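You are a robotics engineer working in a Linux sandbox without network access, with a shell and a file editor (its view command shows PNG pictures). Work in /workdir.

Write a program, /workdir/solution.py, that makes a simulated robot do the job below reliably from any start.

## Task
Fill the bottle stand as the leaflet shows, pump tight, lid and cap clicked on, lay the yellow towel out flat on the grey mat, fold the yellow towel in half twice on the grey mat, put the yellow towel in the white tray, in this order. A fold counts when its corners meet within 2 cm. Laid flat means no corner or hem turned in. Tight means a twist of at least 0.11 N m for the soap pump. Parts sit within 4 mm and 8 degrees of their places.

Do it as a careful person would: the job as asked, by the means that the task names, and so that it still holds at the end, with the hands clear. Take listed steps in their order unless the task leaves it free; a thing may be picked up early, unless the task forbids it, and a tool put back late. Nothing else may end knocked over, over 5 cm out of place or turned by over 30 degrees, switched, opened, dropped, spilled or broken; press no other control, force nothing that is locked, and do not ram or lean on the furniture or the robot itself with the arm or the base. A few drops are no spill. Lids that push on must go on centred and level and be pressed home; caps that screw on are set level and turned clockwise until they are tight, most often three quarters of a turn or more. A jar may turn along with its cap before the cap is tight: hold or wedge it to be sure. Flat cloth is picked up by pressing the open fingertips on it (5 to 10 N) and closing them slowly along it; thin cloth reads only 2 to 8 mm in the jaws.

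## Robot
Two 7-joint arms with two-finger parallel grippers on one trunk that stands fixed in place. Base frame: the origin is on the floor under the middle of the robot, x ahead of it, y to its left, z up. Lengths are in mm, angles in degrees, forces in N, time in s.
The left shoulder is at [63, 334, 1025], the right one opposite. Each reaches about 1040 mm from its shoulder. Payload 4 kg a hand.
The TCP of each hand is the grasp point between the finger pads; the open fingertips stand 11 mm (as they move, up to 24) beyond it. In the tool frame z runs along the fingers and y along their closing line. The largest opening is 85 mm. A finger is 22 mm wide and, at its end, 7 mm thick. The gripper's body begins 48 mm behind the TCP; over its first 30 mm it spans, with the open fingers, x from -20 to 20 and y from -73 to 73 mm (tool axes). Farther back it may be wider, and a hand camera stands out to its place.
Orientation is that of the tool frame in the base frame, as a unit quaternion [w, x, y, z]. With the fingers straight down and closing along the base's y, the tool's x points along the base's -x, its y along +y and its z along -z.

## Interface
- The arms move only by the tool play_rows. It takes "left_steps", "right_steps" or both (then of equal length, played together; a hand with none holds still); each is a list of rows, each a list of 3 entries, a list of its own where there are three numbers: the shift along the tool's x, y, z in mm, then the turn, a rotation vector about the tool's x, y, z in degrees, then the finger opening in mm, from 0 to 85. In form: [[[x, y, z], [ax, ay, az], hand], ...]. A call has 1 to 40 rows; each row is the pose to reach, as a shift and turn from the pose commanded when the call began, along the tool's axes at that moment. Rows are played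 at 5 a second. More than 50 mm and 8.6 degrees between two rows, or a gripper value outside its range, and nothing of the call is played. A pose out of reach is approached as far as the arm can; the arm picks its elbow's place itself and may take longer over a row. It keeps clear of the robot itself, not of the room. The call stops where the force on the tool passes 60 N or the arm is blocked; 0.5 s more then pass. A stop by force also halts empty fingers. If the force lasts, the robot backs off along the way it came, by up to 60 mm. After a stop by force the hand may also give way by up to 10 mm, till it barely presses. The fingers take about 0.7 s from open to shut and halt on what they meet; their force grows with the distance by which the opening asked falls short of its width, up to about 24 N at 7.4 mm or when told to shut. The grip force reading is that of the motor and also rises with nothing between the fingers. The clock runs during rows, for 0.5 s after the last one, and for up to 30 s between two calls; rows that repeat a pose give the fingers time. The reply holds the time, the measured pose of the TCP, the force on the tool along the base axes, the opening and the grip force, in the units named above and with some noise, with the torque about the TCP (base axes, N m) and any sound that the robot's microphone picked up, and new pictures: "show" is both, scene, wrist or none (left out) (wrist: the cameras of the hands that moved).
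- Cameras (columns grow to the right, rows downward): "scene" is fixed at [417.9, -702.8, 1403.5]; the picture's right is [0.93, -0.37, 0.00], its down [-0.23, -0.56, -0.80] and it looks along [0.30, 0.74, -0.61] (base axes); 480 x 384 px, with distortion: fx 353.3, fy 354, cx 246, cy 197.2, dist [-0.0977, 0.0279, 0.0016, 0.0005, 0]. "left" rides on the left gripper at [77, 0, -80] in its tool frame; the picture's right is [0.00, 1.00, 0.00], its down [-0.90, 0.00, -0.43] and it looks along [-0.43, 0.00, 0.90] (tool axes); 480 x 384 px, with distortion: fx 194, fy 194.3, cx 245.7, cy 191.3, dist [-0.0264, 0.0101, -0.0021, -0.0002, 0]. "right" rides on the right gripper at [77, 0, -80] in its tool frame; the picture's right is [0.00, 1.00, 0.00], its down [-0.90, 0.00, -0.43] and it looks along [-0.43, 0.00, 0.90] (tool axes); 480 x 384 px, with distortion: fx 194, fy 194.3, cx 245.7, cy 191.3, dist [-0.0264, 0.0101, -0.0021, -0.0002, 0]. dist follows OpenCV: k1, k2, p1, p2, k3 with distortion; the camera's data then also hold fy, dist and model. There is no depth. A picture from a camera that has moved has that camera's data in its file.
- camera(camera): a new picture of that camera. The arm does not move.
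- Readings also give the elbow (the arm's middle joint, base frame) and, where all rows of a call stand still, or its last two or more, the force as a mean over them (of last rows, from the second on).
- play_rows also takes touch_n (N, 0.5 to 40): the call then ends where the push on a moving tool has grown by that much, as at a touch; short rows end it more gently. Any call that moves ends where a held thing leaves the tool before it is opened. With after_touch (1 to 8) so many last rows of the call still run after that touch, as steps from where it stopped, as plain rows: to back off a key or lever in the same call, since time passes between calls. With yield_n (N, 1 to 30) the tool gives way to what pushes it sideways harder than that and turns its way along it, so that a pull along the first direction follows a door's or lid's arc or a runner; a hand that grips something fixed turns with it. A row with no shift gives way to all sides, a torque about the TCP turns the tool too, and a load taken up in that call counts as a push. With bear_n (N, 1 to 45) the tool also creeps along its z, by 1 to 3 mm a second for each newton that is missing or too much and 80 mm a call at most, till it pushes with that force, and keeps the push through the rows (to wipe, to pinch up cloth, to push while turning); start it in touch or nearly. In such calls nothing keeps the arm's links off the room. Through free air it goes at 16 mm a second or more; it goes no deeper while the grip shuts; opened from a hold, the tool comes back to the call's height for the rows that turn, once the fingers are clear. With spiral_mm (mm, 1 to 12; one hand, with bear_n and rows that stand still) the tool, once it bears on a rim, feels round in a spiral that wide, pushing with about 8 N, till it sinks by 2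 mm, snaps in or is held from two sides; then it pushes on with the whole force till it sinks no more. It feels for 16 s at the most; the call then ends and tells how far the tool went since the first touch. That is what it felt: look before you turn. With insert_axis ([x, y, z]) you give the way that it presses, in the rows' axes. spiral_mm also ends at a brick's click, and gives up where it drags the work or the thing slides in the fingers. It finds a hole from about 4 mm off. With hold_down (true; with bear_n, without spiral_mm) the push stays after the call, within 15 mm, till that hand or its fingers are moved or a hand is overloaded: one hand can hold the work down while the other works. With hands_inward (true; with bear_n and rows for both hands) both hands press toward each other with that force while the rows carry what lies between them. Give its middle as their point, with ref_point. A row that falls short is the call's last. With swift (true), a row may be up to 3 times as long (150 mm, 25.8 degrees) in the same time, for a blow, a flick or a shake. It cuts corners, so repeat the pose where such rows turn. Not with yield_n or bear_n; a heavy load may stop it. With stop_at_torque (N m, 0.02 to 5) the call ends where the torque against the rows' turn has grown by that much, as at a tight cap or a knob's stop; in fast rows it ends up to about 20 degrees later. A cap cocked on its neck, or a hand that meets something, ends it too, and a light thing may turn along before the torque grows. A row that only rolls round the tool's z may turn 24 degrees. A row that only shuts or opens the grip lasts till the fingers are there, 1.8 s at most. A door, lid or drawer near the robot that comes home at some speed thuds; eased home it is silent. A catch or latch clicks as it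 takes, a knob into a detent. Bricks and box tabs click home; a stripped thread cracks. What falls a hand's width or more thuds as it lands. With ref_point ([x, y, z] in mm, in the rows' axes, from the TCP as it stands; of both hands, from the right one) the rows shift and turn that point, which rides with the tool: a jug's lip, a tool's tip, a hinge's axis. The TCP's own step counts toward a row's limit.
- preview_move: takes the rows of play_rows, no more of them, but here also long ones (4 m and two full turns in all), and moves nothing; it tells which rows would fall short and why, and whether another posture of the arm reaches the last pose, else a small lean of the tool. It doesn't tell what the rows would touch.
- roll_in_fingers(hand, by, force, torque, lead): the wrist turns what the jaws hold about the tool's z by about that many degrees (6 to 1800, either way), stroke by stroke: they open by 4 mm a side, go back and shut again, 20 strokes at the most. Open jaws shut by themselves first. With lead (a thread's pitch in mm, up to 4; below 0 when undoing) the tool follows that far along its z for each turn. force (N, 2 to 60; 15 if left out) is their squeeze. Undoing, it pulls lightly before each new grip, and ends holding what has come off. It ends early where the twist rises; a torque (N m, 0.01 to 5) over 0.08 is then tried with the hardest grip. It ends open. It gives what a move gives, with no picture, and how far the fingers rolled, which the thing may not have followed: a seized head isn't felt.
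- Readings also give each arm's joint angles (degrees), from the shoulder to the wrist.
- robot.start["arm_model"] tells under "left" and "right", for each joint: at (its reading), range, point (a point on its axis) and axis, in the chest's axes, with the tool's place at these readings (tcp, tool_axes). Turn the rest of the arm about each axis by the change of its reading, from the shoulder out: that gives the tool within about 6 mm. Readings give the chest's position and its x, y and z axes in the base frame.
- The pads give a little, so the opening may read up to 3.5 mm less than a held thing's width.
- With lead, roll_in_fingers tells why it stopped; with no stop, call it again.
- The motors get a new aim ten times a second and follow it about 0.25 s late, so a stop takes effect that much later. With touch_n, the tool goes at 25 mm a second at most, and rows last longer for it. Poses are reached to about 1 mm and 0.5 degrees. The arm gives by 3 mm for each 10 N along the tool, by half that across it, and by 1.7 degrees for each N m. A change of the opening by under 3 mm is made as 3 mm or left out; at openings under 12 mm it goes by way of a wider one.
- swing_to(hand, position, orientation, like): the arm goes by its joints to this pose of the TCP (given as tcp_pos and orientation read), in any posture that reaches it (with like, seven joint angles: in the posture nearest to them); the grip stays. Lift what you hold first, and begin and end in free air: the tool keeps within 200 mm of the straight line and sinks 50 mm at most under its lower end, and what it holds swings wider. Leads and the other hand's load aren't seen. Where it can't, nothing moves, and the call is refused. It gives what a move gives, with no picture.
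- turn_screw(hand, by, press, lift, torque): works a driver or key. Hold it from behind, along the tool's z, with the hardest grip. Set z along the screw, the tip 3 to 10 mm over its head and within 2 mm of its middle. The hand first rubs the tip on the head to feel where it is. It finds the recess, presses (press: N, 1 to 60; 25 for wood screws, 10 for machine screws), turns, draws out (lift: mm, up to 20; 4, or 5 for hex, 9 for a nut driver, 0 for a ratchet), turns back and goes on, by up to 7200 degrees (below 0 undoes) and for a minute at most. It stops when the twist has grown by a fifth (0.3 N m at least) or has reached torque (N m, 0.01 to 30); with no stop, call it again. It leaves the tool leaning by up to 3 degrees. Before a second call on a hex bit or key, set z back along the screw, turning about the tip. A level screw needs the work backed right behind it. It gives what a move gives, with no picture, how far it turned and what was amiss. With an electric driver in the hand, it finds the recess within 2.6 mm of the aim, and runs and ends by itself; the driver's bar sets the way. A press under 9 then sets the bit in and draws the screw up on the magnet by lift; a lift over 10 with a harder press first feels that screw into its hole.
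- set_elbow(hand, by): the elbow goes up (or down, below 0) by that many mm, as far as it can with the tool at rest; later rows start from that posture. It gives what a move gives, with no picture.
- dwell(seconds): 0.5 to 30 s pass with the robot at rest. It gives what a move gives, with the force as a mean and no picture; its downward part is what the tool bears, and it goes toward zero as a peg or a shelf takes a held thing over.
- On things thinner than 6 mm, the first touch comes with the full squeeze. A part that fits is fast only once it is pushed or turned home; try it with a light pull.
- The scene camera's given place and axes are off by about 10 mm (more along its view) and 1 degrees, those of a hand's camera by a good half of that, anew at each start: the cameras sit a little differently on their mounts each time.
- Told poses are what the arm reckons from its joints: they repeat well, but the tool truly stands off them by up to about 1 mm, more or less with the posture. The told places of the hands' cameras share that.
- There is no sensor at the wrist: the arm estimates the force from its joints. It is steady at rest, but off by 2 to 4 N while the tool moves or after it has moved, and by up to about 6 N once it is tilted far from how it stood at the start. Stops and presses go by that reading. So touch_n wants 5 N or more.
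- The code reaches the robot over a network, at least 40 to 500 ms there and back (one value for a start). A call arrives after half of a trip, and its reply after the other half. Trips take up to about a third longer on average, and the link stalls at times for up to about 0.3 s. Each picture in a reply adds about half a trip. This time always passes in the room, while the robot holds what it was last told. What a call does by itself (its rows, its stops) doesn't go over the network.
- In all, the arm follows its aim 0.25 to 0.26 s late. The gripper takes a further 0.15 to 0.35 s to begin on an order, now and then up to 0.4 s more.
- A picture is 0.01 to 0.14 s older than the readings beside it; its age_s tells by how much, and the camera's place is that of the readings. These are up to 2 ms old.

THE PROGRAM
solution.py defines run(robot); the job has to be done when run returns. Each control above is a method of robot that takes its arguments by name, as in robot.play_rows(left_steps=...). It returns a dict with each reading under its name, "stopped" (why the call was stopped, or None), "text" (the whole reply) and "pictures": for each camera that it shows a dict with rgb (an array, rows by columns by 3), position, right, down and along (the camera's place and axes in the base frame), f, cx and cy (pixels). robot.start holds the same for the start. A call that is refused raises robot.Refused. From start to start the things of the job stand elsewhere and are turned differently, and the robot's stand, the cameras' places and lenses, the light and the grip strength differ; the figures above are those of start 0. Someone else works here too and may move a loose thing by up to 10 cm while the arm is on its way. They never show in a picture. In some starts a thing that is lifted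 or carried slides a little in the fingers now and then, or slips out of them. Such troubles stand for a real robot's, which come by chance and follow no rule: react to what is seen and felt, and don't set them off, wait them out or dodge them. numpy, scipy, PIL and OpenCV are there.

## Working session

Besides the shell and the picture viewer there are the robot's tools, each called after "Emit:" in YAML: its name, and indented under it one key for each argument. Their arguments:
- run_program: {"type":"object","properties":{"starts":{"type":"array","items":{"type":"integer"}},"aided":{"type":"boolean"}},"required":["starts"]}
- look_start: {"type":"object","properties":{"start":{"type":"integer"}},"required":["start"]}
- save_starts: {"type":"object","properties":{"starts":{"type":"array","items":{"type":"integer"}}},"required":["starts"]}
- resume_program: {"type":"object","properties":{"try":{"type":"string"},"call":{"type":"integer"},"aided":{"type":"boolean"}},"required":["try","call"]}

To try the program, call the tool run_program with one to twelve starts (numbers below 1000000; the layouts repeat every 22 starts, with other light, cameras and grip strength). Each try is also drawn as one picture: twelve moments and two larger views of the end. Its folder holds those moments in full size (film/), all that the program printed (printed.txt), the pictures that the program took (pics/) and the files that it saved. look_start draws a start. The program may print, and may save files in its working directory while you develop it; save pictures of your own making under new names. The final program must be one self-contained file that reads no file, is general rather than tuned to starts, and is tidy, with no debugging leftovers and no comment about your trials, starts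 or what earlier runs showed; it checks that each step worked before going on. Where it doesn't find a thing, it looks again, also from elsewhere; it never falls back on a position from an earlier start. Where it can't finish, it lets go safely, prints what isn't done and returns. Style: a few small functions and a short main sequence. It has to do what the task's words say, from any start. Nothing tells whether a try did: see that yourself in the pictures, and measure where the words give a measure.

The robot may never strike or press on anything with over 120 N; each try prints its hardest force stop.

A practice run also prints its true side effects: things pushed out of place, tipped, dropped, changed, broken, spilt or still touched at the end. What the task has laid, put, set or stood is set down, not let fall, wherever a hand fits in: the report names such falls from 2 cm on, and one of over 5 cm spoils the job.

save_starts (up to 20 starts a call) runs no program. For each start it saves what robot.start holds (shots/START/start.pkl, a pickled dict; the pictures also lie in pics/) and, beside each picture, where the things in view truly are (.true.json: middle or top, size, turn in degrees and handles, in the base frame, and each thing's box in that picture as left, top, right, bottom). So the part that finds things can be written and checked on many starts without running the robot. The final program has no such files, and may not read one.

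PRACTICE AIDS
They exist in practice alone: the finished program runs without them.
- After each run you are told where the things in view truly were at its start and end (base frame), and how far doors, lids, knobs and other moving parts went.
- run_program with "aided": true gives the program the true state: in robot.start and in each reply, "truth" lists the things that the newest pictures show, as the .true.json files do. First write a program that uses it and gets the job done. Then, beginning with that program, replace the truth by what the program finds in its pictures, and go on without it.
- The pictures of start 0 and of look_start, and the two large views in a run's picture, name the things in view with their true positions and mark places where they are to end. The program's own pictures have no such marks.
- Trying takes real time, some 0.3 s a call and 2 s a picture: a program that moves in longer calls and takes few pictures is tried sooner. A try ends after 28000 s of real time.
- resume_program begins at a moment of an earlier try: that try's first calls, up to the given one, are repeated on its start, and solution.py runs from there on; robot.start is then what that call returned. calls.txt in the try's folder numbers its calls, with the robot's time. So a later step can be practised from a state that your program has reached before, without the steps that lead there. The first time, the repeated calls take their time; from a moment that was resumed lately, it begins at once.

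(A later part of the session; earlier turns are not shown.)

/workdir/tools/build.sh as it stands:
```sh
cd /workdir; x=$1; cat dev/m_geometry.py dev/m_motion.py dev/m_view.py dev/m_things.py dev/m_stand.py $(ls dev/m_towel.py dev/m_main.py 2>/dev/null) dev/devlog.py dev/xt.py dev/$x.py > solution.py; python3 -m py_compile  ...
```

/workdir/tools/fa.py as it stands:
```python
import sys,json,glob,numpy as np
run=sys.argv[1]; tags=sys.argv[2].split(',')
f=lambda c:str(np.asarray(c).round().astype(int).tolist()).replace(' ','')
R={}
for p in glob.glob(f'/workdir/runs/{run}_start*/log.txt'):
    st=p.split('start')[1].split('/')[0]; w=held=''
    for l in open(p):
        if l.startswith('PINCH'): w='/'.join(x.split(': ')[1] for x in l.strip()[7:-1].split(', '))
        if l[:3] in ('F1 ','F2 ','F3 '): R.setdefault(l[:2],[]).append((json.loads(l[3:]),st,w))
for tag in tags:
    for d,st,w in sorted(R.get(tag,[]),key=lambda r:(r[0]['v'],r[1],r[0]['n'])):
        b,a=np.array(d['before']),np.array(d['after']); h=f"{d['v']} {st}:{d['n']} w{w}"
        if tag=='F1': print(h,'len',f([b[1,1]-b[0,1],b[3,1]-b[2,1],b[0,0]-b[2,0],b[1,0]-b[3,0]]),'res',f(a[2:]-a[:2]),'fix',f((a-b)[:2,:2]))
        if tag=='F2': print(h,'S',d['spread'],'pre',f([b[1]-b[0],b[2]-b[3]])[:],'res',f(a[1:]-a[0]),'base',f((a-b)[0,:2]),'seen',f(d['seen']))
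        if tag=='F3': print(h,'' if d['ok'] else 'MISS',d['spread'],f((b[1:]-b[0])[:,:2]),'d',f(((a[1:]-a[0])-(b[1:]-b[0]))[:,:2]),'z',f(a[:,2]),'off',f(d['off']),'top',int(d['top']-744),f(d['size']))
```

```bash
cd /workdir; cat > solution.py <<'E'
import time
def run(robot):
    t = time.time()
    for _ in range(3): robot.dwell(seconds=10)
    print(t % 10000, time.time() % 10000)
E
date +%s | tail -c 5; sed -n 20,95p dev/xt.py | cut -c1-220 | sed -n 18,62p
```

```text
9099
    def check():
        if rig.reply['time_s'] > until: raise TimeoutError
    W.phase = phase; W.mark = mark; W.note = lambda cloth: (note(cloth), K.get('phase') == 'flat' and check())
    rnd = np.random.RandomState(START); trial = move = 0
    spread = lambda c: int(norm(c[:, None, :2] - c[None, :, :2]).max())
    def local(origin, x, y):
        F = frame(at_height(origin, 744), heading(x)); s = np.sign(F.R[:, 1] @ y)
        return lambda p: (F.local(np.asarray(p)) * (1, s, 1)).round().astype(int)
    stack = lambda c, q: local(c[0], q[0] + q[1] - q[2] - q[3], q[0] - q[1])
    def dump(tag, L, order, states, **more):
        log(tag, json.dumps(dict(n=robot.n, t=rig.reply['time_s'], **more, **{k: L(c[order]).tolist() for k, c in states.items()})))
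    liked, folded = (), None
    def corner_views(q, oblique):
        hand = rig.nearest(q[0]); W.stow(rig.other(hand)); n = []
        look(hand, q[0], hand.bearing(q[0]), 10, 170, W.top + 70 + 35 * (not oblique)); n.append(robot.n)
        if oblique:
            with suppress(Trouble): look(hand, q[0], heading(q[2] - q[0]), 165, 125, W.top + 42); n.append(robot.n)
        return n
    while True:
        trial += 1
        pick = choose(rnd, trial); K.update(pick); log('TRIAL', trial, rig.reply['time_s'], pick)
        try:
            K['phase'] = 'flat'
            for again in range(3 if folded is not None else 0):
                with suppress(Trouble): liked = W.unfold(folded)
                cloth = W.see(8)
                if cloth.area > 0.33 * 292 * 312 or not len(liked) == 0: break
            folded = None
            K['phase'] = 'flat'; quad = W.flatten(liked); liked = (); c0 = tc(robot); K['phase'] = 'fold'; P.clear()
            want = W.fold_once(quad)
            half = W.see(8).bounds(want); c1 = tc(robot)
            L = local(want[:2].mean(0), want[0] + want[1] - want[2] - want[3], want[1] - want[0])
            l0 = L(c0); fix = sorted(np.argsort(l0[:, 0])[2:], key=lambda k: l0[k, 1]); mov = sorted(np.argsort(l0[:, 0])[:2], key=lambda k: l0[k, 1])
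            dump('F1', L, fix + mov, dict(before=c0, **P, after=c1), v=pick['v1'], seen=L(half)[:, :2].tolist(), want=L(want)[:, :2].tolist(), ids=[int(k) for k in mov])
            liked = half[:2]
            if norm(c1[mov] - c1[fix]).max() > 45: continue
            for again in range(3):
                P.clear()
                try: want = W.fold_twice(half); break
                except Trouble as e:
                    log('TROUBLE', e); half = W.see(8).bounds(half); c1 = tc(robot)
            else: continue
            quarter = W.see(14, 280).bounds(want); c2 = tc(robot)
            L = local(want[0], want[0] + want[1] - want[2] - want[3], want[0] - want[1])
            k = int(L(c1[fix[1]])[0] > L(c1[fix[0]])[0]); order = [fix[k], mov[k], mov[1 - k], fix[1 - k]]
```

Emit:
run_program:
  starts: [0]

```text
start 0: the program ran to its end; ended at 32 s after 3 calls; force stops 0; side effects: none; picture: runs/023_start0/film.png
truly, at the start (base frame, mm): soap bottle middle [667.0, 529.0, 791.0], turned -99.0 degrees; freshener jar middle [548.0, 472.0, 767.0], turned 105.0 degrees; gargle bottle middle [617.0, 323.0, 784.0], turned 79.0 degrees; soap pump middle [675.0, 447.0, 763.0], turned -154.0 degrees; vented lid middle [633.0, 634.0, 749.0], turned 169.0 degrees; dosing cap middle [539.0, 321.0, 752.0], turned -68.0 degrees; yellow towel middle [925.0, -164.0, 758.0], its own corners [[898.0, -189.0, 743.0], [948.0, -261.0, 743.0], [961.0, -50.0, 743.0], [773.0, -96.0, 748.0]], 39% lying open; grey mat top [715.0, 90.0, 744.0], turned -90.0 degrees; white tray top [632.0, -280.0, 744.0], turned -87.0 degrees; pump holder middle [655.0, 410.0, 791.0], turned -90.0 degrees; white tray middle [632.0, -280.0, 752.0], turned -87.0 degrees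; bottle stand middle [760.0, 413.0, 753.0], turned -90.0 degrees
truly, at the end (base frame, mm): soap bottle middle [667.0, 529.0, 791.0], turned -99.0 degrees; freshener jar middle [548.0, 472.0, 767.0], turned 105.0 degrees; gargle bottle middle [617.0, 323.0, 784.0], turned 79.0 degrees; soap pump middle [675.0, 447.0, 763.0], turned -154.0 degrees; vented lid middle [633.0, 634.0, 749.0], turned 169.0 degrees; dosing cap middle [539.0, 321.0, 752.0], turned -68.0 degrees; yellow towel middle [925.0, -164.0, 758.0], its own corners [[898.0, -189.0, 743.0], [948.0, -261.0, 743.0], [961.0, -50.0, 743.0], [773.0, -96.0, 748.0]], 39% lying open; grey mat top [715.0, 90.0, 744.0], turned -90.0 degrees; white tray top [632.0, -280.0, 744.0], turned -87.0 degrees; pump holder middle [655.0, 410.0, 791.0], turned -90.0 degrees; white tray middle [632.0, -280.0, 752.0], turned -87.0 degrees; bottle stand middle [760.0, 413.0, 753.0], turned -90.0 degrees
9146.201476335526 9182.434782028198
```

Emit:
run_program:
  starts: [1]

```text
start 1: the program ran to its end; ended at 32 s after 3 calls; force stops 0; side effects: none; picture: runs/024_start1/film.png
truly, at the start (base frame, mm): soap bottle middle [636.0, 553.0, 791.0], turned 134.0 degrees; freshener jar middle [530.0, 497.0, 767.0], turned -52.0 degrees; gargle bottle middle [659.0, 327.0, 784.0], turned 175.0 degrees; soap pump middle [553.0, 405.0, 752.0], turned -159.0 degrees; vented lid middle [537.0, 605.0, 749.0], turned 24.0 degrees; dosing cap middle [596.0, 326.0, 752.0], turned 9.0 degrees; yellow towel middle [925.0, -183.0, 759.0], its own corners [[901.0, -207.0, 743.0], [941.0, -290.0, 744.0], [1000.0, -63.0, 743.0], [777.0, -116.0, 744.0]], 36% lying open; grey mat top [715.0,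 90.0, 744.0], turned -90.0 degrees; white tray top [626.0, -247.0, 744.0], turned -90.0 degrees; pump holder middle [655.0, 410.0, 791.0], turned -90.0 degrees; white tray middle [626.0, -247.0, 752.0], turned -90.0 degrees; bottle stand middle [760.0, 413.0, 753.0], turned -90.0 degrees
truly, at the end (base frame, mm): soap bottle middle [636.0, 553.0, 791.0], turned 134.0 degrees; freshener jar middle [530.0, 497.0, 767.0], turned -52.0 degrees; gargle bottle middle [659.0, 327.0, 784.0], turned 175.0 degrees; soap pump middle [553.0, 405.0, 752.0], turned -159.0 degrees; vented lid middle [537.0, 605.0, 749.0], turned 24.0 degrees; dosing cap middle [596.0, 326.0, 752.0], turned 9.0 degrees; yellow towel middle [925.0, -183.0, 759.0], its own corners [[901.0, -207.0, 743.0], [941.0, -290.0, 744.0], [1000.0, -63.0, 743.0], [777.0, -116.0, 744.0]], 36% lying open; grey mat top [715.0, 90.0, 744.0], turned -90.0 degrees; white tray top [626.0, -247.0, 744.0], turned -90.0 degrees; pump holder middle [655.0, 410.0, 791.0], turned -90.0 degrees; white tray middle [626.0, -247.0, 752.0], turned -90.0 degrees; bottle stand middle [760.0, 413.0, 753.0], turned -90.0 degrees
9250.112664222717 9283.870456933975
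```

```bash
cd /workdir; sh tools/build.sh x14
```

```text
1836 solution.py
```

Emit:
run_program:
  starts: [0,8,3,14,16,5,21,2,7,13,18,10]
  aided: true

```text
start 0: the program ran to its end; ended at 772 s after 372 calls; force stops 0; side effects: none; picture: runs/025_start0/film.png
truly, at the start (base frame, mm): soap bottle middle [667.0, 529.0, 791.0], turned -99.0 degrees; freshener jar middle [548.0, 472.0, 767.0], turned 105.0 degrees; gargle bottle middle [617.0, 323.0, 784.0], turned 79.0 degrees; soap pump middle [675.0, 447.0, 763.0], turned -154.0 degrees; vented lid middle [633.0, 634.0, 749.0], turned 169.0 degrees; dosing cap middle [539.0, 321.0, 752.0], turned -68.0 degrees; yellow towel middle [925.0, -164.0, 758.0], its own corners [[898.0, -189.0, 743.0], [948.0, -261.0, 743.0], [961.0, -50.0, 743.0], [773.0, -96.0, 748.0]], 39% lying open; grey mat top [715.0, 90.0, 744.0], turned -90.0 degrees; white tray top [632.0, -280.0, 744.0], turned -87.0 degrees; pump holder middle [655.0, 410.0, 791.0], turned -90.0 degrees; white tray middle [632.0, -280.0, 752.0], turned -87.0 degrees; bottle stand middle [760.0, 413.0, 753.0], turned -90.0 degrees
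truly, at the end (base frame, mm): soap bottle middle [667.0, 529.0, 791.0], turned -99.0 degrees; freshener jar middle [548.0, 472.0, 767.0], turned 105.0 degrees; gargle bottle middle [617.0, 323.0, 784.0], turned 79.0 degrees; soap pump middle [675.0, 447.0, 763.0], turned -154.0 degrees; dosing cap middle [539.0, 321.0, 752.0], turned -68.0 degrees; yellow towel middle [625.0, -304.0, 759.0], its own corners [[670.0, -197.0, 754.0], [684.0, -189.0, 747.0], [684.0, -218.0, 747.0], [653.0, -297.0, 747.0]], 30% lying open; grey mat top [715.0, 90.0, 744.0], turned -90.0 degrees; white tray top [632.0, -280.0, 744.0], turned -87.0 degrees; white tray middle [632.0, -280.0, 752.0], turned -87.0 degrees; pump holder middle [655.0, 410.0, 791.0], turned -90.0 degrees; bottle stand middle [760.0, 413.0, 753.0], turned -90.0 degrees

start 8: the program ran to its end; ended at 790 s after 328 calls; force stops 0; side effects: none; picture: runs/025_start8/film.png
truly, at the start (base frame, mm): soap bottle middle [655.0, 498.0, 791.0], turned -90.0 degrees; freshener jar middle [569.0, 585.0, 767.0], turned -96.0 degrees; gargle bottle middle [630.0, 341.0, 784.0], turned -102.0 degrees; soap pump middle [487.0, 556.0, 752.0], turned 155.0 degrees; vented lid middle [567.0, 498.0, 749.0], turned -141.0 degrees; dosing cap middle [536.0, 361.0, 752.0], turned -123.0 degrees; yellow towel middle [943.0, -196.0, 760.0], its own corners [[909.0, -218.0, 743.0], [985.0, -288.0, 743.0], [978.0, -51.0, 744.0], [808.0, -168.0, 743.0]], 35% lying open; grey mat top [715.0, 90.0, 744.0], turned -90.0 degrees; white tray top [637.0, -283.0, 744.0], turned -88.0 degrees; white tray middle [637.0, -283.0, 752.0], turned -88.0 degrees
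truly, at the end (base frame, mm): soap bottle middle [655.0, 498.0, 791.0], turned -90.0 degrees; freshener jar middle [569.0, 585.0, 767.0], turned -96.0 degrees; gargle bottle middle [630.0, 341.0, 784.0], turned -102.0 degrees; soap pump middle [487.0, 556.0, 752.0], turned 155.0 degrees; vented lid middle [567.0, 498.0, 749.0], turned -141.0 degrees; dosing cap middle [536.0, 361.0, 752.0], turned -123.0 degrees; yellow towel middle [683.0, 69.0, 747.0], its own corners [[548.0, -87.0, 757.0], [833.0, -81.0, 752.0], [830.0, 222.0, 753.0], [538.0, 227.0, 754.0]], 97% lying open; grey mat top [715.0, 90.0, 744.0], turned -90.0 degrees; white tray top [637.0, -283.0, 744.0], turned -88.0 degrees; white tray middle [637.0, -283.0, 752.0], turned -88.0 degrees; pump holder middle [655.0, 410.0, 791.0], turned -90.0 degrees; bottle stand middle [760.0, 413.0, 753.0], turned -90.0 degrees

start 3: the program ran to its end; ended at 777 s after 378 calls; force stops 0; side effects: none; picture: runs/025_start3/film.png
truly, at the start (base frame, mm): soap bottle middle [681.0, 643.0, 791.0], turned 97.0 degrees; freshener jar middle [547.0, 464.0, 767.0], turned 97.0 degrees; gargle bottle middle [639.0, 309.0, 784.0], turned -121.0 degrees; soap pump middle [632.0, 415.0, 752.0], turned -64.0 degrees; vented lid middle [557.0, 321.0, 749.0], turned -113.0 degrees; dosing cap middle [671.0, 530.0, 752.0], turned 136.0 degrees; yellow towel middle [937.0, -196.0, 757.0], its own corners [[906.0, -217.0, 743.0], [943.0, -298.0, 744.0], [1008.0, -88.0, 743.0], [791.0, -118.0, 744.0]], 40% lying open; grey mat top [715.0, 90.0, 744.0], turned -90.0 degrees; white tray top [637.0, -268.0, 744.0], turned -94.0 degrees; pump holder middle [658.0, 411.0, 791.0], turned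 -93.0 degrees; white tray middle [637.0, -268.0, 752.0], turned -94.0 degrees; bottle stand middle [760.0, 413.0, 753.0], turned -90.0 degrees
truly, at the end (base frame, mm): soap bottle middle [681.0, 643.0, 791.0], turned 97.0 degrees; freshener jar middle [547.0, 464.0, 767.0], turned 97.0 degrees; gargle bottle middle [639.0, 309.0, 784.0], turned -121.0 degrees; soap pump middle [632.0, 415.0, 752.0], turned -64.0 degrees; vented lid middle [557.0, 321.0, 749.0], turned -113.0 degrees; dosing cap middle [671.0, 530.0, 752.0], turned 136.0 degrees; yellow towel middle [676.0, 76.0, 747.0], its own corners [[531.0, 234.0, 747.0], [823.0, 230.0, 747.0], [819.0, -86.0, 747.0], [528.0, -76.0, 747.0]], 100% lying open; grey mat top [715.0, 90.0, 744.0], turned -90.0 degrees; white tray top [637.0, -268.0, 744.0], turned -94.0 degrees; white tray middle [637.0, -268.0, 752.0], turned -94.0 degrees; pump holder middle [658.0, 411.0, 791.0], turned -93.0 degrees; bottle stand middle [760.0, 413.0, 753.0], turned -90.0 degrees

start 14: the program ran to its end; ended at 778 s after 406 calls; force stops 0; side effects: none; picture: runs/025_start14/film.png
truly, at the start (base frame, mm): soap bottle middle [716.0, 581.0, 791.0], turned -30.0 degrees; freshener jar middle [602.0, 572.0, 767.0], turned -112.0 degrees; gargle bottle middle [674.0, 338.0, 784.0], turned -87.0 degrees; soap pump middle [641.0, 454.0, 752.0], turned -179.0 degrees; vented lid middle [544.0, 434.0, 749.0], turned -53.0 degrees; dosing cap middle [580.0, 341.0, 752.0], turned 131.0 degrees; yellow towel middle [934.0, -191.0, 760.0], its own corners [[894.0, -226.0, 743.0], [979.0, -285.0, 743.0], [978.0, -50.0, 745.0], [804.0, -179.0, 743.0]], 34% lying open; grey mat top [715.0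, 90.0, 744.0], turned -90.0 degrees; white tray top [636.0, -261.0, 744.0], turned -89.0 degrees; pump holder middle [633.0, 431.0, 791.0], turned -95.0 degrees; bottle stand middle [760.0, 413.0, 753.0], turned -90.0 degrees; white tray middle [636.0, -261.0, 752.0], turned -89.0 degrees
truly, at the end (base frame, mm): soap bottle middle [716.0, 581.0, 791.0], turned -30.0 degrees; freshener jar middle [602.0, 572.0, 767.0], turned -112.0 degrees; gargle bottle middle [674.0, 338.0, 784.0], turned -87.0 degrees; soap pump middle [641.0, 454.0, 752.0], turned -179.0 degrees; vented lid middle [544.0, 434.0, 749.0], turned -53.0 degrees; dosing cap middle [580.0, 341.0, 752.0], turned 131.0 degrees; yellow towel middle [721.0, 56.0, 751.0], its own corners [[564.0, -65.0, 747.0], [799.0, 6.0, 747.0], [864.0, 193.0, 765.0], [594.0, 203.0, 747.0]], 81% lying open; grey mat top [715.0, 90.0, 744.0], turned -90.0 degrees; white tray top [636.0, -261.0, 744.0], turned -89.0 degrees; white tray middle [636.0, -261.0, 752.0], turned -89.0 degrees; pump holder middle [633.0, 431.0, 791.0], turned -95.0 degrees; bottle stand middle [760.0, 413.0, 753.0], turned -90.0 degrees

start 16: the program ran to its end; ended at 783 s after 381 calls; force stops 0; side effects: none; picture: runs/025_start16/film.png
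truly, at the start (base frame, mm): soap bottle middle [646.0, 610.0, 791.0], turned -53.0 degrees; freshener jar middle [560.0, 464.0, 767.0], turned -85.0 degrees; gargle bottle middle [682.0, 491.0, 784.0], turned -82.0 degrees; soap pump middle [649.0, 333.0, 759.0], turned 47.0 degrees; vented lid middle [544.0, 585.0, 749.0], turned -47.0 degrees; dosing cap middle [534.0, 382.0, 752.0], turned -116.0 degrees; yellow towel middle [901.0, -219.0, 758.0], its own corners [[878.0, -246.0, 743.0], [927.0, -320.0, 744.0], [959.0, -92.0, 745.0], [749.0, -146.0, 744.0]], 36% lying open; grey mat top [715.0, 90.0, 744.0], turned -90.0 degrees; white tray top [625.0, -278.0, 744.0], turned -89.0 degrees; pump holder middle [655.0, 410.0, 791.0], turned -90.0 degrees; bottle stand middle [760.0, 413.0, 753.0], turned -90.0 degrees; white tray middle [625.0, -278.0, 752.0], turned -89.0 degrees
truly, at the end (base frame, mm): soap bottle middle [646.0, 610.0, 791.0], turned -53.0 degrees; freshener jar middle [560.0, 464.0, 767.0], turned -85.0 degrees; gargle bottle middle [682.0, 491.0, 784.0], turned -82.0 degrees; soap pump middle [649.0, 333.0, 759.0], turned 47.0 degrees; vented lid middle [544.0, 585.0, 749.0], turned -47.0 degrees; dosing cap middle [534.0, 382.0, 752.0], turned -116.0 degrees; yellow towel middle [788.0, 84.0, 750.0], its own corners [[848.0, -66.0, 747.0], [869.0, 224.0, 748.0], [871.0, 222.0, 754.0], [865.0, -51.0, 756.0]], 50% lying open; grey mat top [715.0, 90.0, 744.0], turned -90.0 degrees; white tray top [625.0, -278.0, 744.0], turned -89.0 degrees; white tray middle [625.0, -278.0, 752.0], turned -89.0 degrees; pump holder middle [655.0, 410.0, 791.0], turned -90.0 degrees; bottle stand middle [760.0, 413.0, 753.0], turned -90.0 degrees

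start 5: the program ran to its end; ended at 782 s after 347 calls; force stops 0; side effects: none; picture: runs/025_start5/film.png
truly, at the start (base frame, mm): soap bottle middle [637.0, 380.0, 791.0], turned 61.0 degrees; freshener jar middle [591.0, 291.0, 767.0], turned -81.0 degrees; gargle bottle middle [621.0, 130.0, 784.0], turned -76.0 degrees; soap pump middle [508.0, 372.0, 752.0], turned 103.0 degrees; vented lid middle [541.0, 189.0, 749.0], turned -83.0 degrees; dosing cap middle [539.0, 113.0, 752.0], turned -142.0 degrees; yellow towel middle [944.0, -442.0, 759.0], its own corners [[912.0, -443.0, 743.0], [939.0, -536.0, 743.0], [1068.0, -354.0, 744.0], [847.0, -320.0, 744.0]], 39% lying open; grey mat top [715.0, -110.0, 744.0], turned -90.0 degrees; white tray top [626.0, -435.0, 744.0], turned -91.0 degrees; pump holder middle [655.0, 210.0, 791.0], turned -90.0 degrees; white tray middle [626.0, -435.0, 752.0], turned -91.0 degrees; bottle stand middle [760.0, 213.0, 753.0], turned -90.0 degrees
truly, at the end (base frame, mm): soap bottle middle [637.0, 380.0, 791.0], turned 61.0 degrees; freshener jar middle [591.0, 291.0, 767.0], turned -81.0 degrees; gargle bottle middle [621.0, 130.0, 784.0], turned -76.0 degrees; soap pump middle [508.0, 372.0, 752.0], turned 103.0 degrees; vented lid middle [541.0, 189.0, 749.0], turned -83.0 degrees; dosing cap middle [541.0, 119.0, 752.0], turned -137.0 degrees; yellow towel middle [789.0, -41.0, 757.0], its own corners [[872.0, 24.0, 766.0], [852.0, 44.0, 762.0], [857.0, 33.0, 753.0], [847.0, 33.0, 747.0]], 28% lying open; grey mat top [715.0, -110.0, 744.0], turned -90.0 degrees; white tray top [690.0, -433.0, 744.0], turned -86.0 degrees; bottle stand middle [760.0, 213.0, 753.0], turned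 -90.0 degrees; pump holder middle [655.0, 210.0, 791.0], turned -90.0 degrees; leaflet middle [1008.0, 96.0, 873.0], turned -75.0 degrees; white tray middle [690.0, -433.0, 752.0], turned -86.0 degrees

start 21: the program ran to its end; ended at 770 s after 319 calls; force stops 0; side effects: none; picture: runs/025_start21/film.png
truly, at the start (base frame, mm): soap bottle middle [703.0, -115.0, 791.0], turned 159.0 degrees; freshener jar middle [627.0, -170.0, 767.0], turned -114.0 degrees; gargle bottle middle [905.0, -186.0, 784.0], turned -131.0 degrees; soap pump middle [739.0, -181.0, 752.0], turned 41.0 degrees; vented lid middle [635.0, -296.0, 749.0], turned -168.0 degrees; dosing cap middle [577.0, -244.0, 752.0], turned 150.0 degrees; yellow towel middle [436.0, -889.0, 759.0], its own corners [[386.0, -865.0, 743.0], [368.0, -952.0, 743.0], [582.0, -913.0, 745.0], [446.0, -743.0, 743.0]], 36% lying open; grey mat top [499.0, -513.0, 744.0], turned -135.0 degrees; white tray top [197.0, -708.0, 744.0], turned -137.0 degrees
truly, at the end (base frame, mm): soap bottle middle [703.0, -115.0, 791.0], turned 159.0 degrees; freshener jar middle [627.0, -170.0, 767.0], turned -114.0 degrees; gargle bottle middle [905.0, -186.0, 784.0], turned -131.0 degrees; soap pump middle [739.0, -181.0, 752.0], turned 41.0 degrees; vented lid middle [635.0, -296.0, 749.0], turned -168.0 degrees; dosing cap middle [577.0, -244.0, 752.0], turned 150.0 degrees; yellow towel middle [471.0, -474.0, 747.0], its own corners [[460.0, -261.0, 745.0], [686.0, -452.0, 748.0], [486.0, -687.0, 747.0], [264.0, -503.0, 751.0]], 100% lying open; grey mat top [499.0, -513.0, 744.0], turned -135.0 degrees; white tray top [197.0, -708.0, 744.0], turned -137.0 degrees; white tray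 middle [197.0, -708.0, 752.0], turned -137.0 degrees

start 2: the program ran to its end; ended at 786 s after 331 calls; force stops 0; side effects: none; picture: runs/025_start2/film.png
truly, at the start (base frame, mm): soap bottle middle [693.0, 617.0, 791.0], turned 82.0 degrees; freshener jar middle [666.0, 503.0, 767.0], turned 101.0 degrees; gargle bottle middle [634.0, 327.0, 784.0], turned 13.0 degrees; soap pump middle [638.0, 427.0, 759.0], turned -29.0 degrees; vented lid middle [546.0, 441.0, 749.0], turned -177.0 degrees; dosing cap middle [566.0, 360.0, 752.0], turned 143.0 degrees; yellow towel middle [877.0, -195.0, 760.0], its own corners [[849.0, -217.0, 743.0], [896.0, -289.0, 743.0], [902.0, -82.0, 748.0], [740.0, -127.0, 774.0]], 35% lying open; grey mat top [715.0, 90.0, 744.0], turned -90.0 degrees; white tray top [645.0, -245.0, 744.0], turned -90.0 degrees; white tray middle [645.0, -245.0, 752.0], turned -90.0 degrees; pump holder middle [670.0, 428.0, 791.0], turned -78.0 degrees; bottle stand middle [760.0, 413.0, 753.0], turned -90.0 degrees
truly, at the end (base frame, mm): soap bottle middle [693.0, 617.0, 791.0], turned 82.0 degrees; freshener jar middle [666.0, 503.0, 767.0], turned 101.0 degrees; gargle bottle middle [634.0, 327.0, 784.0], turned 13.0 degrees; soap pump middle [638.0, 427.0, 759.0], turned -29.0 degrees; vented lid middle [546.0, 441.0, 749.0], turned -177.0 degrees; dosing cap middle [566.0, 360.0, 752.0], turned 143.0 degrees; yellow towel middle [676.0, 95.0, 750.0], its own corners [[832.0, -58.0, 750.0], [687.0, 106.0, 747.0], [525.0, 234.0, 747.0], [657.0, 133.0, 747.0]], 72% lying open; grey mat top [715.0, 90.0, 744.0], turned -90.0 degrees; white tray top [645.0, -245.0, 744.0], turned -90.0 degrees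; white tray middle [645.0, -245.0, 752.0], turned -90.0 degrees; pump holder middle [670.0, 428.0, 791.0], turned -78.0 degrees; bottle stand middle [760.0, 413.0, 753.0], turned -90.0 degrees

start 7: the program ran to its end; ended at 789 s after 347 calls; force stops 0; side effects: none; picture: runs/025_start7/film.png
truly, at the start (base frame, mm): soap bottle middle [535.0, 387.0, 791.0], turned -85.0 degrees; freshener jar middle [692.0, 607.0, 767.0], turned -52.0 degrees; gargle bottle middle [667.0, 321.0, 784.0], turned -94.0 degrees; soap pump middle [665.0, 468.0, 752.0], turned 41.0 degrees; vented lid middle [586.0, 583.0, 749.0], turned 122.0 degrees; dosing cap middle [549.0, 454.0, 752.0], turned 0.0 degrees; yellow towel middle [940.0, -180.0, 759.0], its own corners [[910.0, -195.0, 743.0], [945.0, -278.0, 743.0], [1005.0, -63.0, 744.0], [793.0, -103.0, 746.0]], 36% lying open; grey mat top [715.0, 90.0, 744.0], turned -90.0 degrees; white tray top [640.0, -284.0, 744.0], turned -88.0 degrees; white tray middle [640.0, -284.0, 752.0], turned -88.0 degrees
truly, at the end (base frame, mm): soap bottle middle [535.0, 387.0, 791.0], turned -85.0 degrees; freshener jar middle [692.0, 607.0, 767.0], turned -52.0 degrees; gargle bottle middle [667.0, 321.0, 784.0], turned -94.0 degrees; soap pump middle [665.0, 468.0, 752.0], turned 41.0 degrees; vented lid middle [586.0, 583.0, 749.0], turned 122.0 degrees; dosing cap middle [549.0, 454.0, 752.0], turned 0.0 degrees; yellow towel middle [686.0, 61.0, 758.0], its own corners [[768.0, 102.0, 762.0], [777.0, 114.0, 755.0], [773.0, 123.0, 749.0], [689.0, 36.0, 746.0]], 27% lying open; grey mat top [715.0, 90.0, 744.0], turned -90.0 degrees; white tray top [640.0, -283.0, 744.0], turned -88.0 degrees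; white tray middle [640.0, -283.0, 752.0], turned -88.0 degrees; pump holder middle [649.0, 399.0, 791.0], turned -100.0 degrees

start 13: the program ran to its end; ended at 801 s after 368 calls; force stops 0; side effects: none; picture: runs/025_start13/film.png
truly, at the start (base frame, mm): soap bottle middle [733.0, 566.0, 791.0], turned 163.0 degrees; freshener jar middle [637.0, 527.0, 767.0], turned -73.0 degrees; gargle bottle middle [529.0, 321.0, 784.0], turned -83.0 degrees; soap pump middle [633.0, 380.0, 752.0], turned 160.0 degrees; vented lid middle [535.0, 403.0, 749.0], turned -63.0 degrees; dosing cap middle [544.0, 491.0, 752.0], turned -68.0 degrees; yellow towel middle [917.0, -174.0, 758.0], its own corners [[895.0, -190.0, 743.0], [928.0, -275.0, 745.0], [980.0, -52.0, 745.0], [783.0, -84.0, 747.0]], 37% lying open; grey mat top [715.0, 90.0, 744.0], turned -90.0 degrees; white tray top [634.0, -249.0, 744.0], turned -87.0 degrees; white tray middle [634.0, -249.0, 752.0], turned -87.0 degrees; pump holder middle [672.0, 355.0, 791.0], turned -96.0 degrees
truly, at the end (base frame, mm): soap bottle middle [733.0, 566.0, 791.0], turned 163.0 degrees; freshener jar middle [637.0, 527.0, 767.0], turned -73.0 degrees; gargle bottle middle [529.0, 321.0, 784.0], turned -83.0 degrees; soap pump middle [633.0, 380.0, 752.0], turned 160.0 degrees; vented lid middle [535.0, 403.0, 749.0], turned -63.0 degrees; dosing cap middle [544.0, 491.0, 752.0], turned -68.0 degrees; yellow towel middle [708.0, 103.0, 754.0], its own corners [[614.0, -47.0, 748.0], [765.0, 36.0, 748.0], [673.0, 178.0, 747.0], [674.0, 251.0, 753.0]], 44% lying open; grey mat top [715.0, 90.0, 744.0], turned -90.0 degrees; white tray top [634.0, -249.0, 744.0], turned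 -87.0 degrees; pump holder middle [672.0, 355.0, 791.0], turned -96.0 degrees; white tray middle [634.0, -249.0, 752.0], turned -87.0 degrees; bottle stand middle [760.0, 413.0, 753.0], turned -90.0 degrees

start 18: the program ran to its end; ended at 797 s after 335 calls; force stops 0; side effects: none; picture: runs/025_start18/film.png
truly, at the start (base frame, mm): soap bottle middle [870.0, -208.0, 791.0], turned 21.0 degrees; freshener jar middle [721.0, -88.0, 767.0], turned 125.0 degrees; gargle bottle middle [628.0, -300.0, 784.0], turned -141.0 degrees; soap pump middle [662.0, -124.0, 752.0], turned -132.0 degrees; vented lid middle [548.0, -178.0, 749.0], turned -21.0 degrees; dosing cap middle [583.0, -250.0, 752.0], turned -177.0 degrees; yellow towel middle [468.0, -842.0, 758.0], its own corners [[424.0, -835.0, 743.0], [402.0, -918.0, 743.0], [593.0, -803.0, 743.0], [414.0, -684.0, 749.0]], 41% lying open; grey mat top [499.0, -513.0, 744.0], turned -135.0 degrees; white tray top [182.0, -719.0, 744.0], turned -138.0 degrees; pump holder middle [679.0, -192.0, 791.0], turned -140.0 degrees; white tray middle [182.0, -719.0, 752.0], turned -138.0 degrees
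truly, at the end (base frame, mm): soap bottle middle [870.0, -208.0, 791.0], turned 21.0 degrees; freshener jar middle [721.0, -88.0, 767.0], turned 125.0 degrees; gargle bottle middle [628.0, -300.0, 784.0], turned -141.0 degrees; soap pump middle [662.0, -124.0, 752.0], turned -132.0 degrees; vented lid middle [548.0, -178.0, 749.0], turned -21.0 degrees; dosing cap middle [583.0, -250.0, 752.0], turned -177.0 degrees; yellow towel middle [519.0, -443.0, 756.0], its own corners [[510.0, -429.0, 765.0], [453.0, -320.0, 750.0], [544.0, -386.0, 747.0], [485.0, -625.0, 755.0]], 51% lying open; grey mat top [499.0, -513.0, 744.0], turned -135.0 degrees; white tray top [182.0, -719.0, 744.0], turned -138.0 degrees; white tray middle [182.0, -719.0, 752.0], turned -138.0 degrees

start 10: the program ran to its end; ended at 762 s after 364 calls; force stops 0; side effects: none; picture: runs/025_start10/film.png
truly, at the start (base frame, mm): soap bottle middle [694.0, 632.0, 791.0], turned -168.0 degrees; freshener jar middle [594.0, 623.0, 767.0], turned -23.0 degrees; gargle bottle middle [660.0, 328.0, 784.0], turned -90.0 degrees; soap pump middle [653.0, 480.0, 752.0], turned 164.0 degrees; vented lid middle [560.0, 431.0, 749.0], turned -89.0 degrees; dosing cap middle [572.0, 360.0, 752.0], turned 174.0 degrees; yellow towel middle [917.0, -198.0, 759.0], its own corners [[884.0, -223.0, 743.0], [926.0, -299.0, 743.0], [996.0, -85.0, 745.0], [785.0, -95.0, 749.0]], 37% lying open; grey mat top [715.0, 90.0, 744.0], turned -90.0 degrees; white tray top [645.0, -245.0, 744.0], turned -90.0 degrees; white tray middle [645.0, -245.0, 752.0], turned -90.0 degrees; pump holder middle [652.0, 395.0, 791.0], turned -86.0 degrees
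truly, at the end (base frame, mm): soap bottle middle [694.0, 632.0, 791.0], turned -168.0 degrees; freshener jar middle [594.0, 623.0, 767.0], turned -23.0 degrees; gargle bottle middle [660.0, 328.0, 784.0], turned -90.0 degrees; soap pump middle [653.0, 480.0, 752.0], turned 164.0 degrees; vented lid middle [560.0, 431.0, 749.0], turned -89.0 degrees; dosing cap middle [572.0, 360.0, 752.0], turned 174.0 degrees; yellow towel middle [707.0, 65.0, 761.0], its own corners [[771.0, 141.0, 749.0], [788.0, 112.0, 767.0], [764.0, 104.0, 752.0], [756.0, 121.0, 756.0]], 24% lying open; grey mat top [715.0, 90.0, 744.0], turned -90.0 degrees; white tray top [645.0, -245.0, 744.0], turned -90.0 degrees; white tray middle [645.0, -245.0, 752.0], turned -90.0 degrees; pump holder middle [652.0, 395.0, 791.0], turned -86.0 degrees; bottle stand middle [760.0, 413.0, 753.0], turned -90.0 degrees
```

```bash
cd /workdir && ls dev && wc -l dev/*.py solution.py && python3 tools/fa.py 025 F1,F2,F3; grep -l Traceback runs/025_start*/printed.txt
```

```text
base0.py
devlog.py
lib.py
m_geometry.py
m_motion.py
m_stand.py
m_things.py
m_towel.py
m_view.py
old2_motion.py
old2_view.py
old_motion.py
old_towel.py
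x1.py
x10.py
x11.py
x12.py
x13.py
x14.py
x2.py
x3.py
x4.py
x5.py
x6.py
x7.py
x8.py
x9.py
xc.py
xt.py
    31 dev/base0.py
    47 dev/devlog.py
    30 dev/lib.py
   164 dev/m_geometry.py
   222 dev/m_motion.py
   490 dev/m_stand.py
   115 dev/m_things.py
   492 dev/m_towel.py
   189 dev/m_view.py
   273 dev/old2_motion.py
   190 dev/old2_view.py
   177 dev/old_motion.py
   363 dev/old_towel.py
    23 dev/x1.py
     9 dev/x10.py
    15 dev/x11.py
    17 dev/x12.py
    16 dev/x13.py
    17 dev/x14.py
    34 dev/x2.py
    62 dev/x3.py
    63 dev/x4.py
    78 dev/x5.py
    80 dev/x6.py
    34 dev/x7.py
    30 dev/x8.py
    40 dev/x9.py
    77 dev/xc.py
   100 dev/xt.py
  1836 solution.py
  5314 total
A 0:277 w4.3/4.7 len [314,311,287,291] res [[18,15,17],[-1,10,14]] fix [[-6,-4],[4,-3]]
A 10:75 w4.0/6.4 len [311,307,286,292] res [[-4,12,18],[-5,10,11]] fix [[1,1],[4,-2]]
A 13:74 w4.3/4.3 len [309,311,285,291] res [[1,13,16],[-5,11,12]] fix [[0,0],[5,-2]]
A 16:229 w3.8/5.9 len [299,294,313,310] res [[7,16,13],[0,6,13]] fix [[-7,0],[7,-2]]
A 3:170 w3.8/4.5 len [295,317,295,282] res [[14,15,8],[-9,6,14]] fix [[-6,-8],[8,-4]]
A 5:91 w4.3/4.3 len [318,313,292,290] res [[5,7,16],[1,0,13]] fix [[-2,1],[1,-1]]
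A 7:212 w4.1/4.9 len [309,313,286,296] res [[9,12,17],[7,-4,16]] fix [[1,1],[-4,5]]
A 8:92 w4.3/4.8 len [296,288,311,309] res [[5,12,12],[2,3,12]] fix [[-3,-1],[9,-1]]
B 0:160 w4.7/5.8 len [311,306,279,290] res [[19,11,2],[5,5,12]] fix [[4,1],[4,3]]
B 10:284 w3.5/4.4 len [285,297,314,300] res [[7,21,12],[-13,9,8]] fix [[-7,-7],[15,-5]]
B 13:278 w4.3/4.3 len [306,319,292,293] res [[3,25,15],[14,2,0]] fix [[-7,-5],[1,2]]
B 16:92 w3.8/5.9 len [313,312,291,291] res [[9,16,14],[-3,9,12]] fix [[-7,-3],[8,-1]]
B 16:323 w6.3/4.5 len [287,296,309,311] res [[16,19,10],[1,-1,6]] fix [[-5,-4],[9,0]]
B 18:60 w4.0/4.0 len [291,288,313,297] res [[4,16,13],[0,13,12]] fix [[-4,-3],[7,-2]]
B 21:63 w4.7/3.9 len [291,283,309,302] res [[2,18,6],[-13,16,2]] fix [[-2,-3],[4,-1]]
B 3:76 w4.5/3.8 len [314,301,290,291] res [[-2,15,21],[-4,13,14]] fix [[0,1],[5,-1]]
B 5:326 w4.3/3.6 len [296,316,288,297] res [[-14,9,11],[4,-1,18]] fix [[0,-2],[-4,6]]
B 7:119 w4.3/4.1 len [316,309,286,291] res [[7,10,13],[1,6,13]] fix [[1,1],[9,1]]
A 10:94 w5.9 S 34 pre [[10,-5,11],[12,-3,18]] res [[10,0,5],[11,-8,9],[-17,12,18]] base [-2,0] seen [[0,20],[0,-141],[-156,-144],[-171,6]]
A 5:111 w11.5 S 13 pre [[0,1,13],[6,5,16]] res [[0,3,6],[2,2,14],[-11,-1,19]] base [-1,2] seen [[7,2],[3,-145],[-154,-146],[-159,4]]
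B 10:319 w5.9 S 34 pre [[8,-15,9],[18,10,10]] res [[7,-15,8],[-22,3,0],[-24,-5,14]] base [1,0] seen [[7,-1],[-5,-155],[-152,-156],[-159,5]]
B 13:131 w7.3 S 36 pre [[12,-5,12],[14,4,15]] res [[12,-2,9],[-13,1,13],[-25,2,18]] base [3,1] seen [[4,10],[0,-146],[-161,-150],[-173,2]]
B 3:227 w6.3 S 47 pre [[4,-10,14],[18,16,8]] res [[4,-8,8],[-37,15,7],[-33,-1,19]] base [2,0] seen [[0,3],[-13,-144],[-167,-146],[-165,1]]
B 7:269 w6.1 S 32 pre [[-3,7,16],[7,9,15]] res [[-3,12,8],[-15,16,8],[-32,6,18]] base [0,0] seen [[-5,4],[-2,-146],[-160,-157],[-168,-5]]
C 0:316 w8.3 S 32 pre [[10,-1,14],[6,19,11]] res [[10,2,4],[32,-1,3],[25,-17,21]] base [-1,0] seen [[22,-2],[12,-151],[-152,-148],[-151,0]]
C 13:317 w6.5 S 29 pre [[3,14,0],[19,7,13]] res [[4,15,1],[10,28,0],[-5,28,10]] base [-9,-1] seen [[1,16],[1,-146],[-154,-144],[-168,12]]
C 16:113 w5.9 S 18 pre [[9,-3,12],[17,10,14]] res [[8,0,6],[-1,10,10],[-10,-6,20]] base [-2,0] seen [[-4,8],[-12,-145],[-165,-144],[-167,7]]
C 18:97 w6.8 S 14 pre [[13,0,12],[14,9,10]] res [[14,2,5],[14,-1,11],[2,3,21]] base [-1,-1] seen [[2,5],[-9,-156],[-151,-153],[-157,4]]
C 5:346 w8.8 S 28 pre [[-2,4,18],[9,-14,11]] res [[1,10,6],[12,4,15],[-7,26,19]] base [7,-6] seen [[21,16],[4,-141],[-155,-144],[-141,23]]
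C 8:111 w6.4 S 26 pre [[3,2,12],[11,4,12]] res [[3,3,9],[3,-15,14],[-11,-20,18]] base [-1,0] seen [[-1,-3],[-7,-155],[-163,-154],[-151,-1]]
C000 10:364 w17.6 MISS [37, 37] [[-24,-6],[-37,7],[-21,27]] d [[4,-9],[0,-14],[-8,-10]] z [5,12,8,23] off [63,309] top 43 [145,158,143,164]
C000 18:164 w17.6  [27, 26] [[5,-15],[3,-13],[5,12]] d [[0,2],[0,1],[-2,2]] z [3,9,14,19] off [-7,-7] top 35 [146,163,144,152]
C010 13:356 w21.3  [40, 79] [[15,14],[29,28],[19,31]] d [[14,34],[13,40],[11,36]] z [2,3,3,10] off [-12,-14] top 36 [159,165,152,162]
C101 10:133 w17.6  [33, 29] [[12,0],[21,-10],[-4,14]] d [[-2,2],[-13,0],[-8,-3]] z [3,12,17,20] off [0,11] top 37 [161,148,156,145]
C110 8:150 w20.4  [21, 23] [[-2,2],[10,-16],[-5,-13]] d [[3,1],[1,-2],[9,1]] z [4,10,19,20] off [-9,-20] top 42 [145,155,147,159]
F000 13:153 w15.7  [36, 38] [[11,-2],[-13,1],[-25,3]] d [[27,9],[31,8],[43,2]] z [3,5,13,21] off [-1,3] top 46 [103,125,117,128]
F011 7:306 w17.7  [28, 38] [[-9,5],[-13,7],[-28,0]] d [[-4,13],[-6,17],[-5,18]] z [7,6,12,18] off [2,-4] top 35 [136,133,151,153]
F101 10:172 w18.0  [40, 124] [[0,1],[-8,-14],[-40,3]] d [[62,-13],[132,28],[132,25]] z [3,2,6,6] off [7,5] top 52 [135,145,135,162]
F101 16:135 w17.8  [18, 44] [[8,0],[-1,10],[-9,-6]] d [[23,-13],[44,1],[53,7]] z [7,3,5,23] off [4,4] top 53 [96,146,125,121]
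F101 8:187 w20.0  [25, 25] [[7,1],[6,-24],[1,-18]] d [[2,1],[8,3],[0,13]] z [3,10,17,15] off [-3,0] top 40 [133,139,127,129]
c000 13:170 w17.3  [38, 127] [[38,7],[18,9],[18,5]] d [[-10,6],[72,81],[70,84]] z [3,2,3,9] off [-5,9] top 48 [122,144,154,161]
c010 18:119 w12.0  [14, 24] [[13,2],[14,-1],[1,3]] d [[-4,-22],[-7,-17],[6,1]] z [3,5,11,11] off [-2,-8] top 41 [126,128,148,149]
c011 0:342 w10.8 MISS [32, 113] [[10,2],[32,0],[24,-17]] d [[62,46],[68,55],[68,55]] z [3,3,3,10] off [-7,-26] top 49 [193,152,187,125]
c100 10:341 w12.8  [34, 36] [[7,-14],[-22,3],[-24,-6]] d [[-18,-9],[-7,-25],[11,1]] z [6,10,8,19] off [0,-2] top 46 [125,136,159,160]
c110 7:323 w12.5  [38, 118] [[-13,18],[-19,24],[-33,18]] d [[108,53],[107,45],[108,40]] z [2,5,11,15] off [-9,-5] top 36 [154,148,149,154]
f010 13:339 w15.7  [29, 40] [[4,15],[10,27],[-5,27]] d [[11,-1],[19,1],[24,4]] z [2,3,3,9] off [-2,-11] top 36 [149,146,147,156]
f100 10:358 w17.6  [36, 37] [[-11,-23],[-29,-22],[-13,-5]] d [[-13,17],[-8,29],[-8,32]] z [5,12,8,23] off [12,-6] top 43 [142,156,156,166]
f101 18:146 w15.6 MISS [24, 27] [[9,-20],[7,-18],[7,4]] d [[-4,5],[-4,5],[-2,8]] z [3,9,14,19] off [-3,-5] top 44 [137,156,153,157]
f101 8:133 w17.6  [26, 21] [[3,3],[3,-15],[-10,-20]] d [[-5,-1],[7,-1],[5,7]] z [4,10,17,20] off [0,7] top 51 [128,118,121,123]
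f110 10:116 w12.3  [34, 33] [[10,-1],[11,-9],[-16,13]] d [[2,1],[10,-1],[12,1]] z [3,9,12,23] off [7,-14] top 36 [145,121,144,157]
k000 18:186 w12.8  [26, 40] [[5,-13],[3,-12],[3,14]] d [[-22,-7],[-19,-11],[-5,1]] z [4,7,14,7] off [0,2] top 40 [130,137,137,141]
k010 8:165 w8.8 MISS [23, 25] [[1,3],[11,-18],[4,-12]] d [[6,-2],[-5,-6],[-3,-6]] z [3,11,15,17] off [56,329] top 41 [145,150,148,156]
k101 10:155 w10.3  [29, 40] [[10,2],[8,-10],[-12,11]] d [[-10,-1],[-16,-4],[-28,-8]] z [5,12,15,13] off [15,-2] top 42 [127,113,142,146]
k101 7:284 w8.1 MISS [32, 28] [[-3,12],[-15,17],[-32,8]] d [[-6,-7],[2,-10],[4,-8]] z [6,9,14,36] off [212,426] top 41 [158,151,160,153]
```

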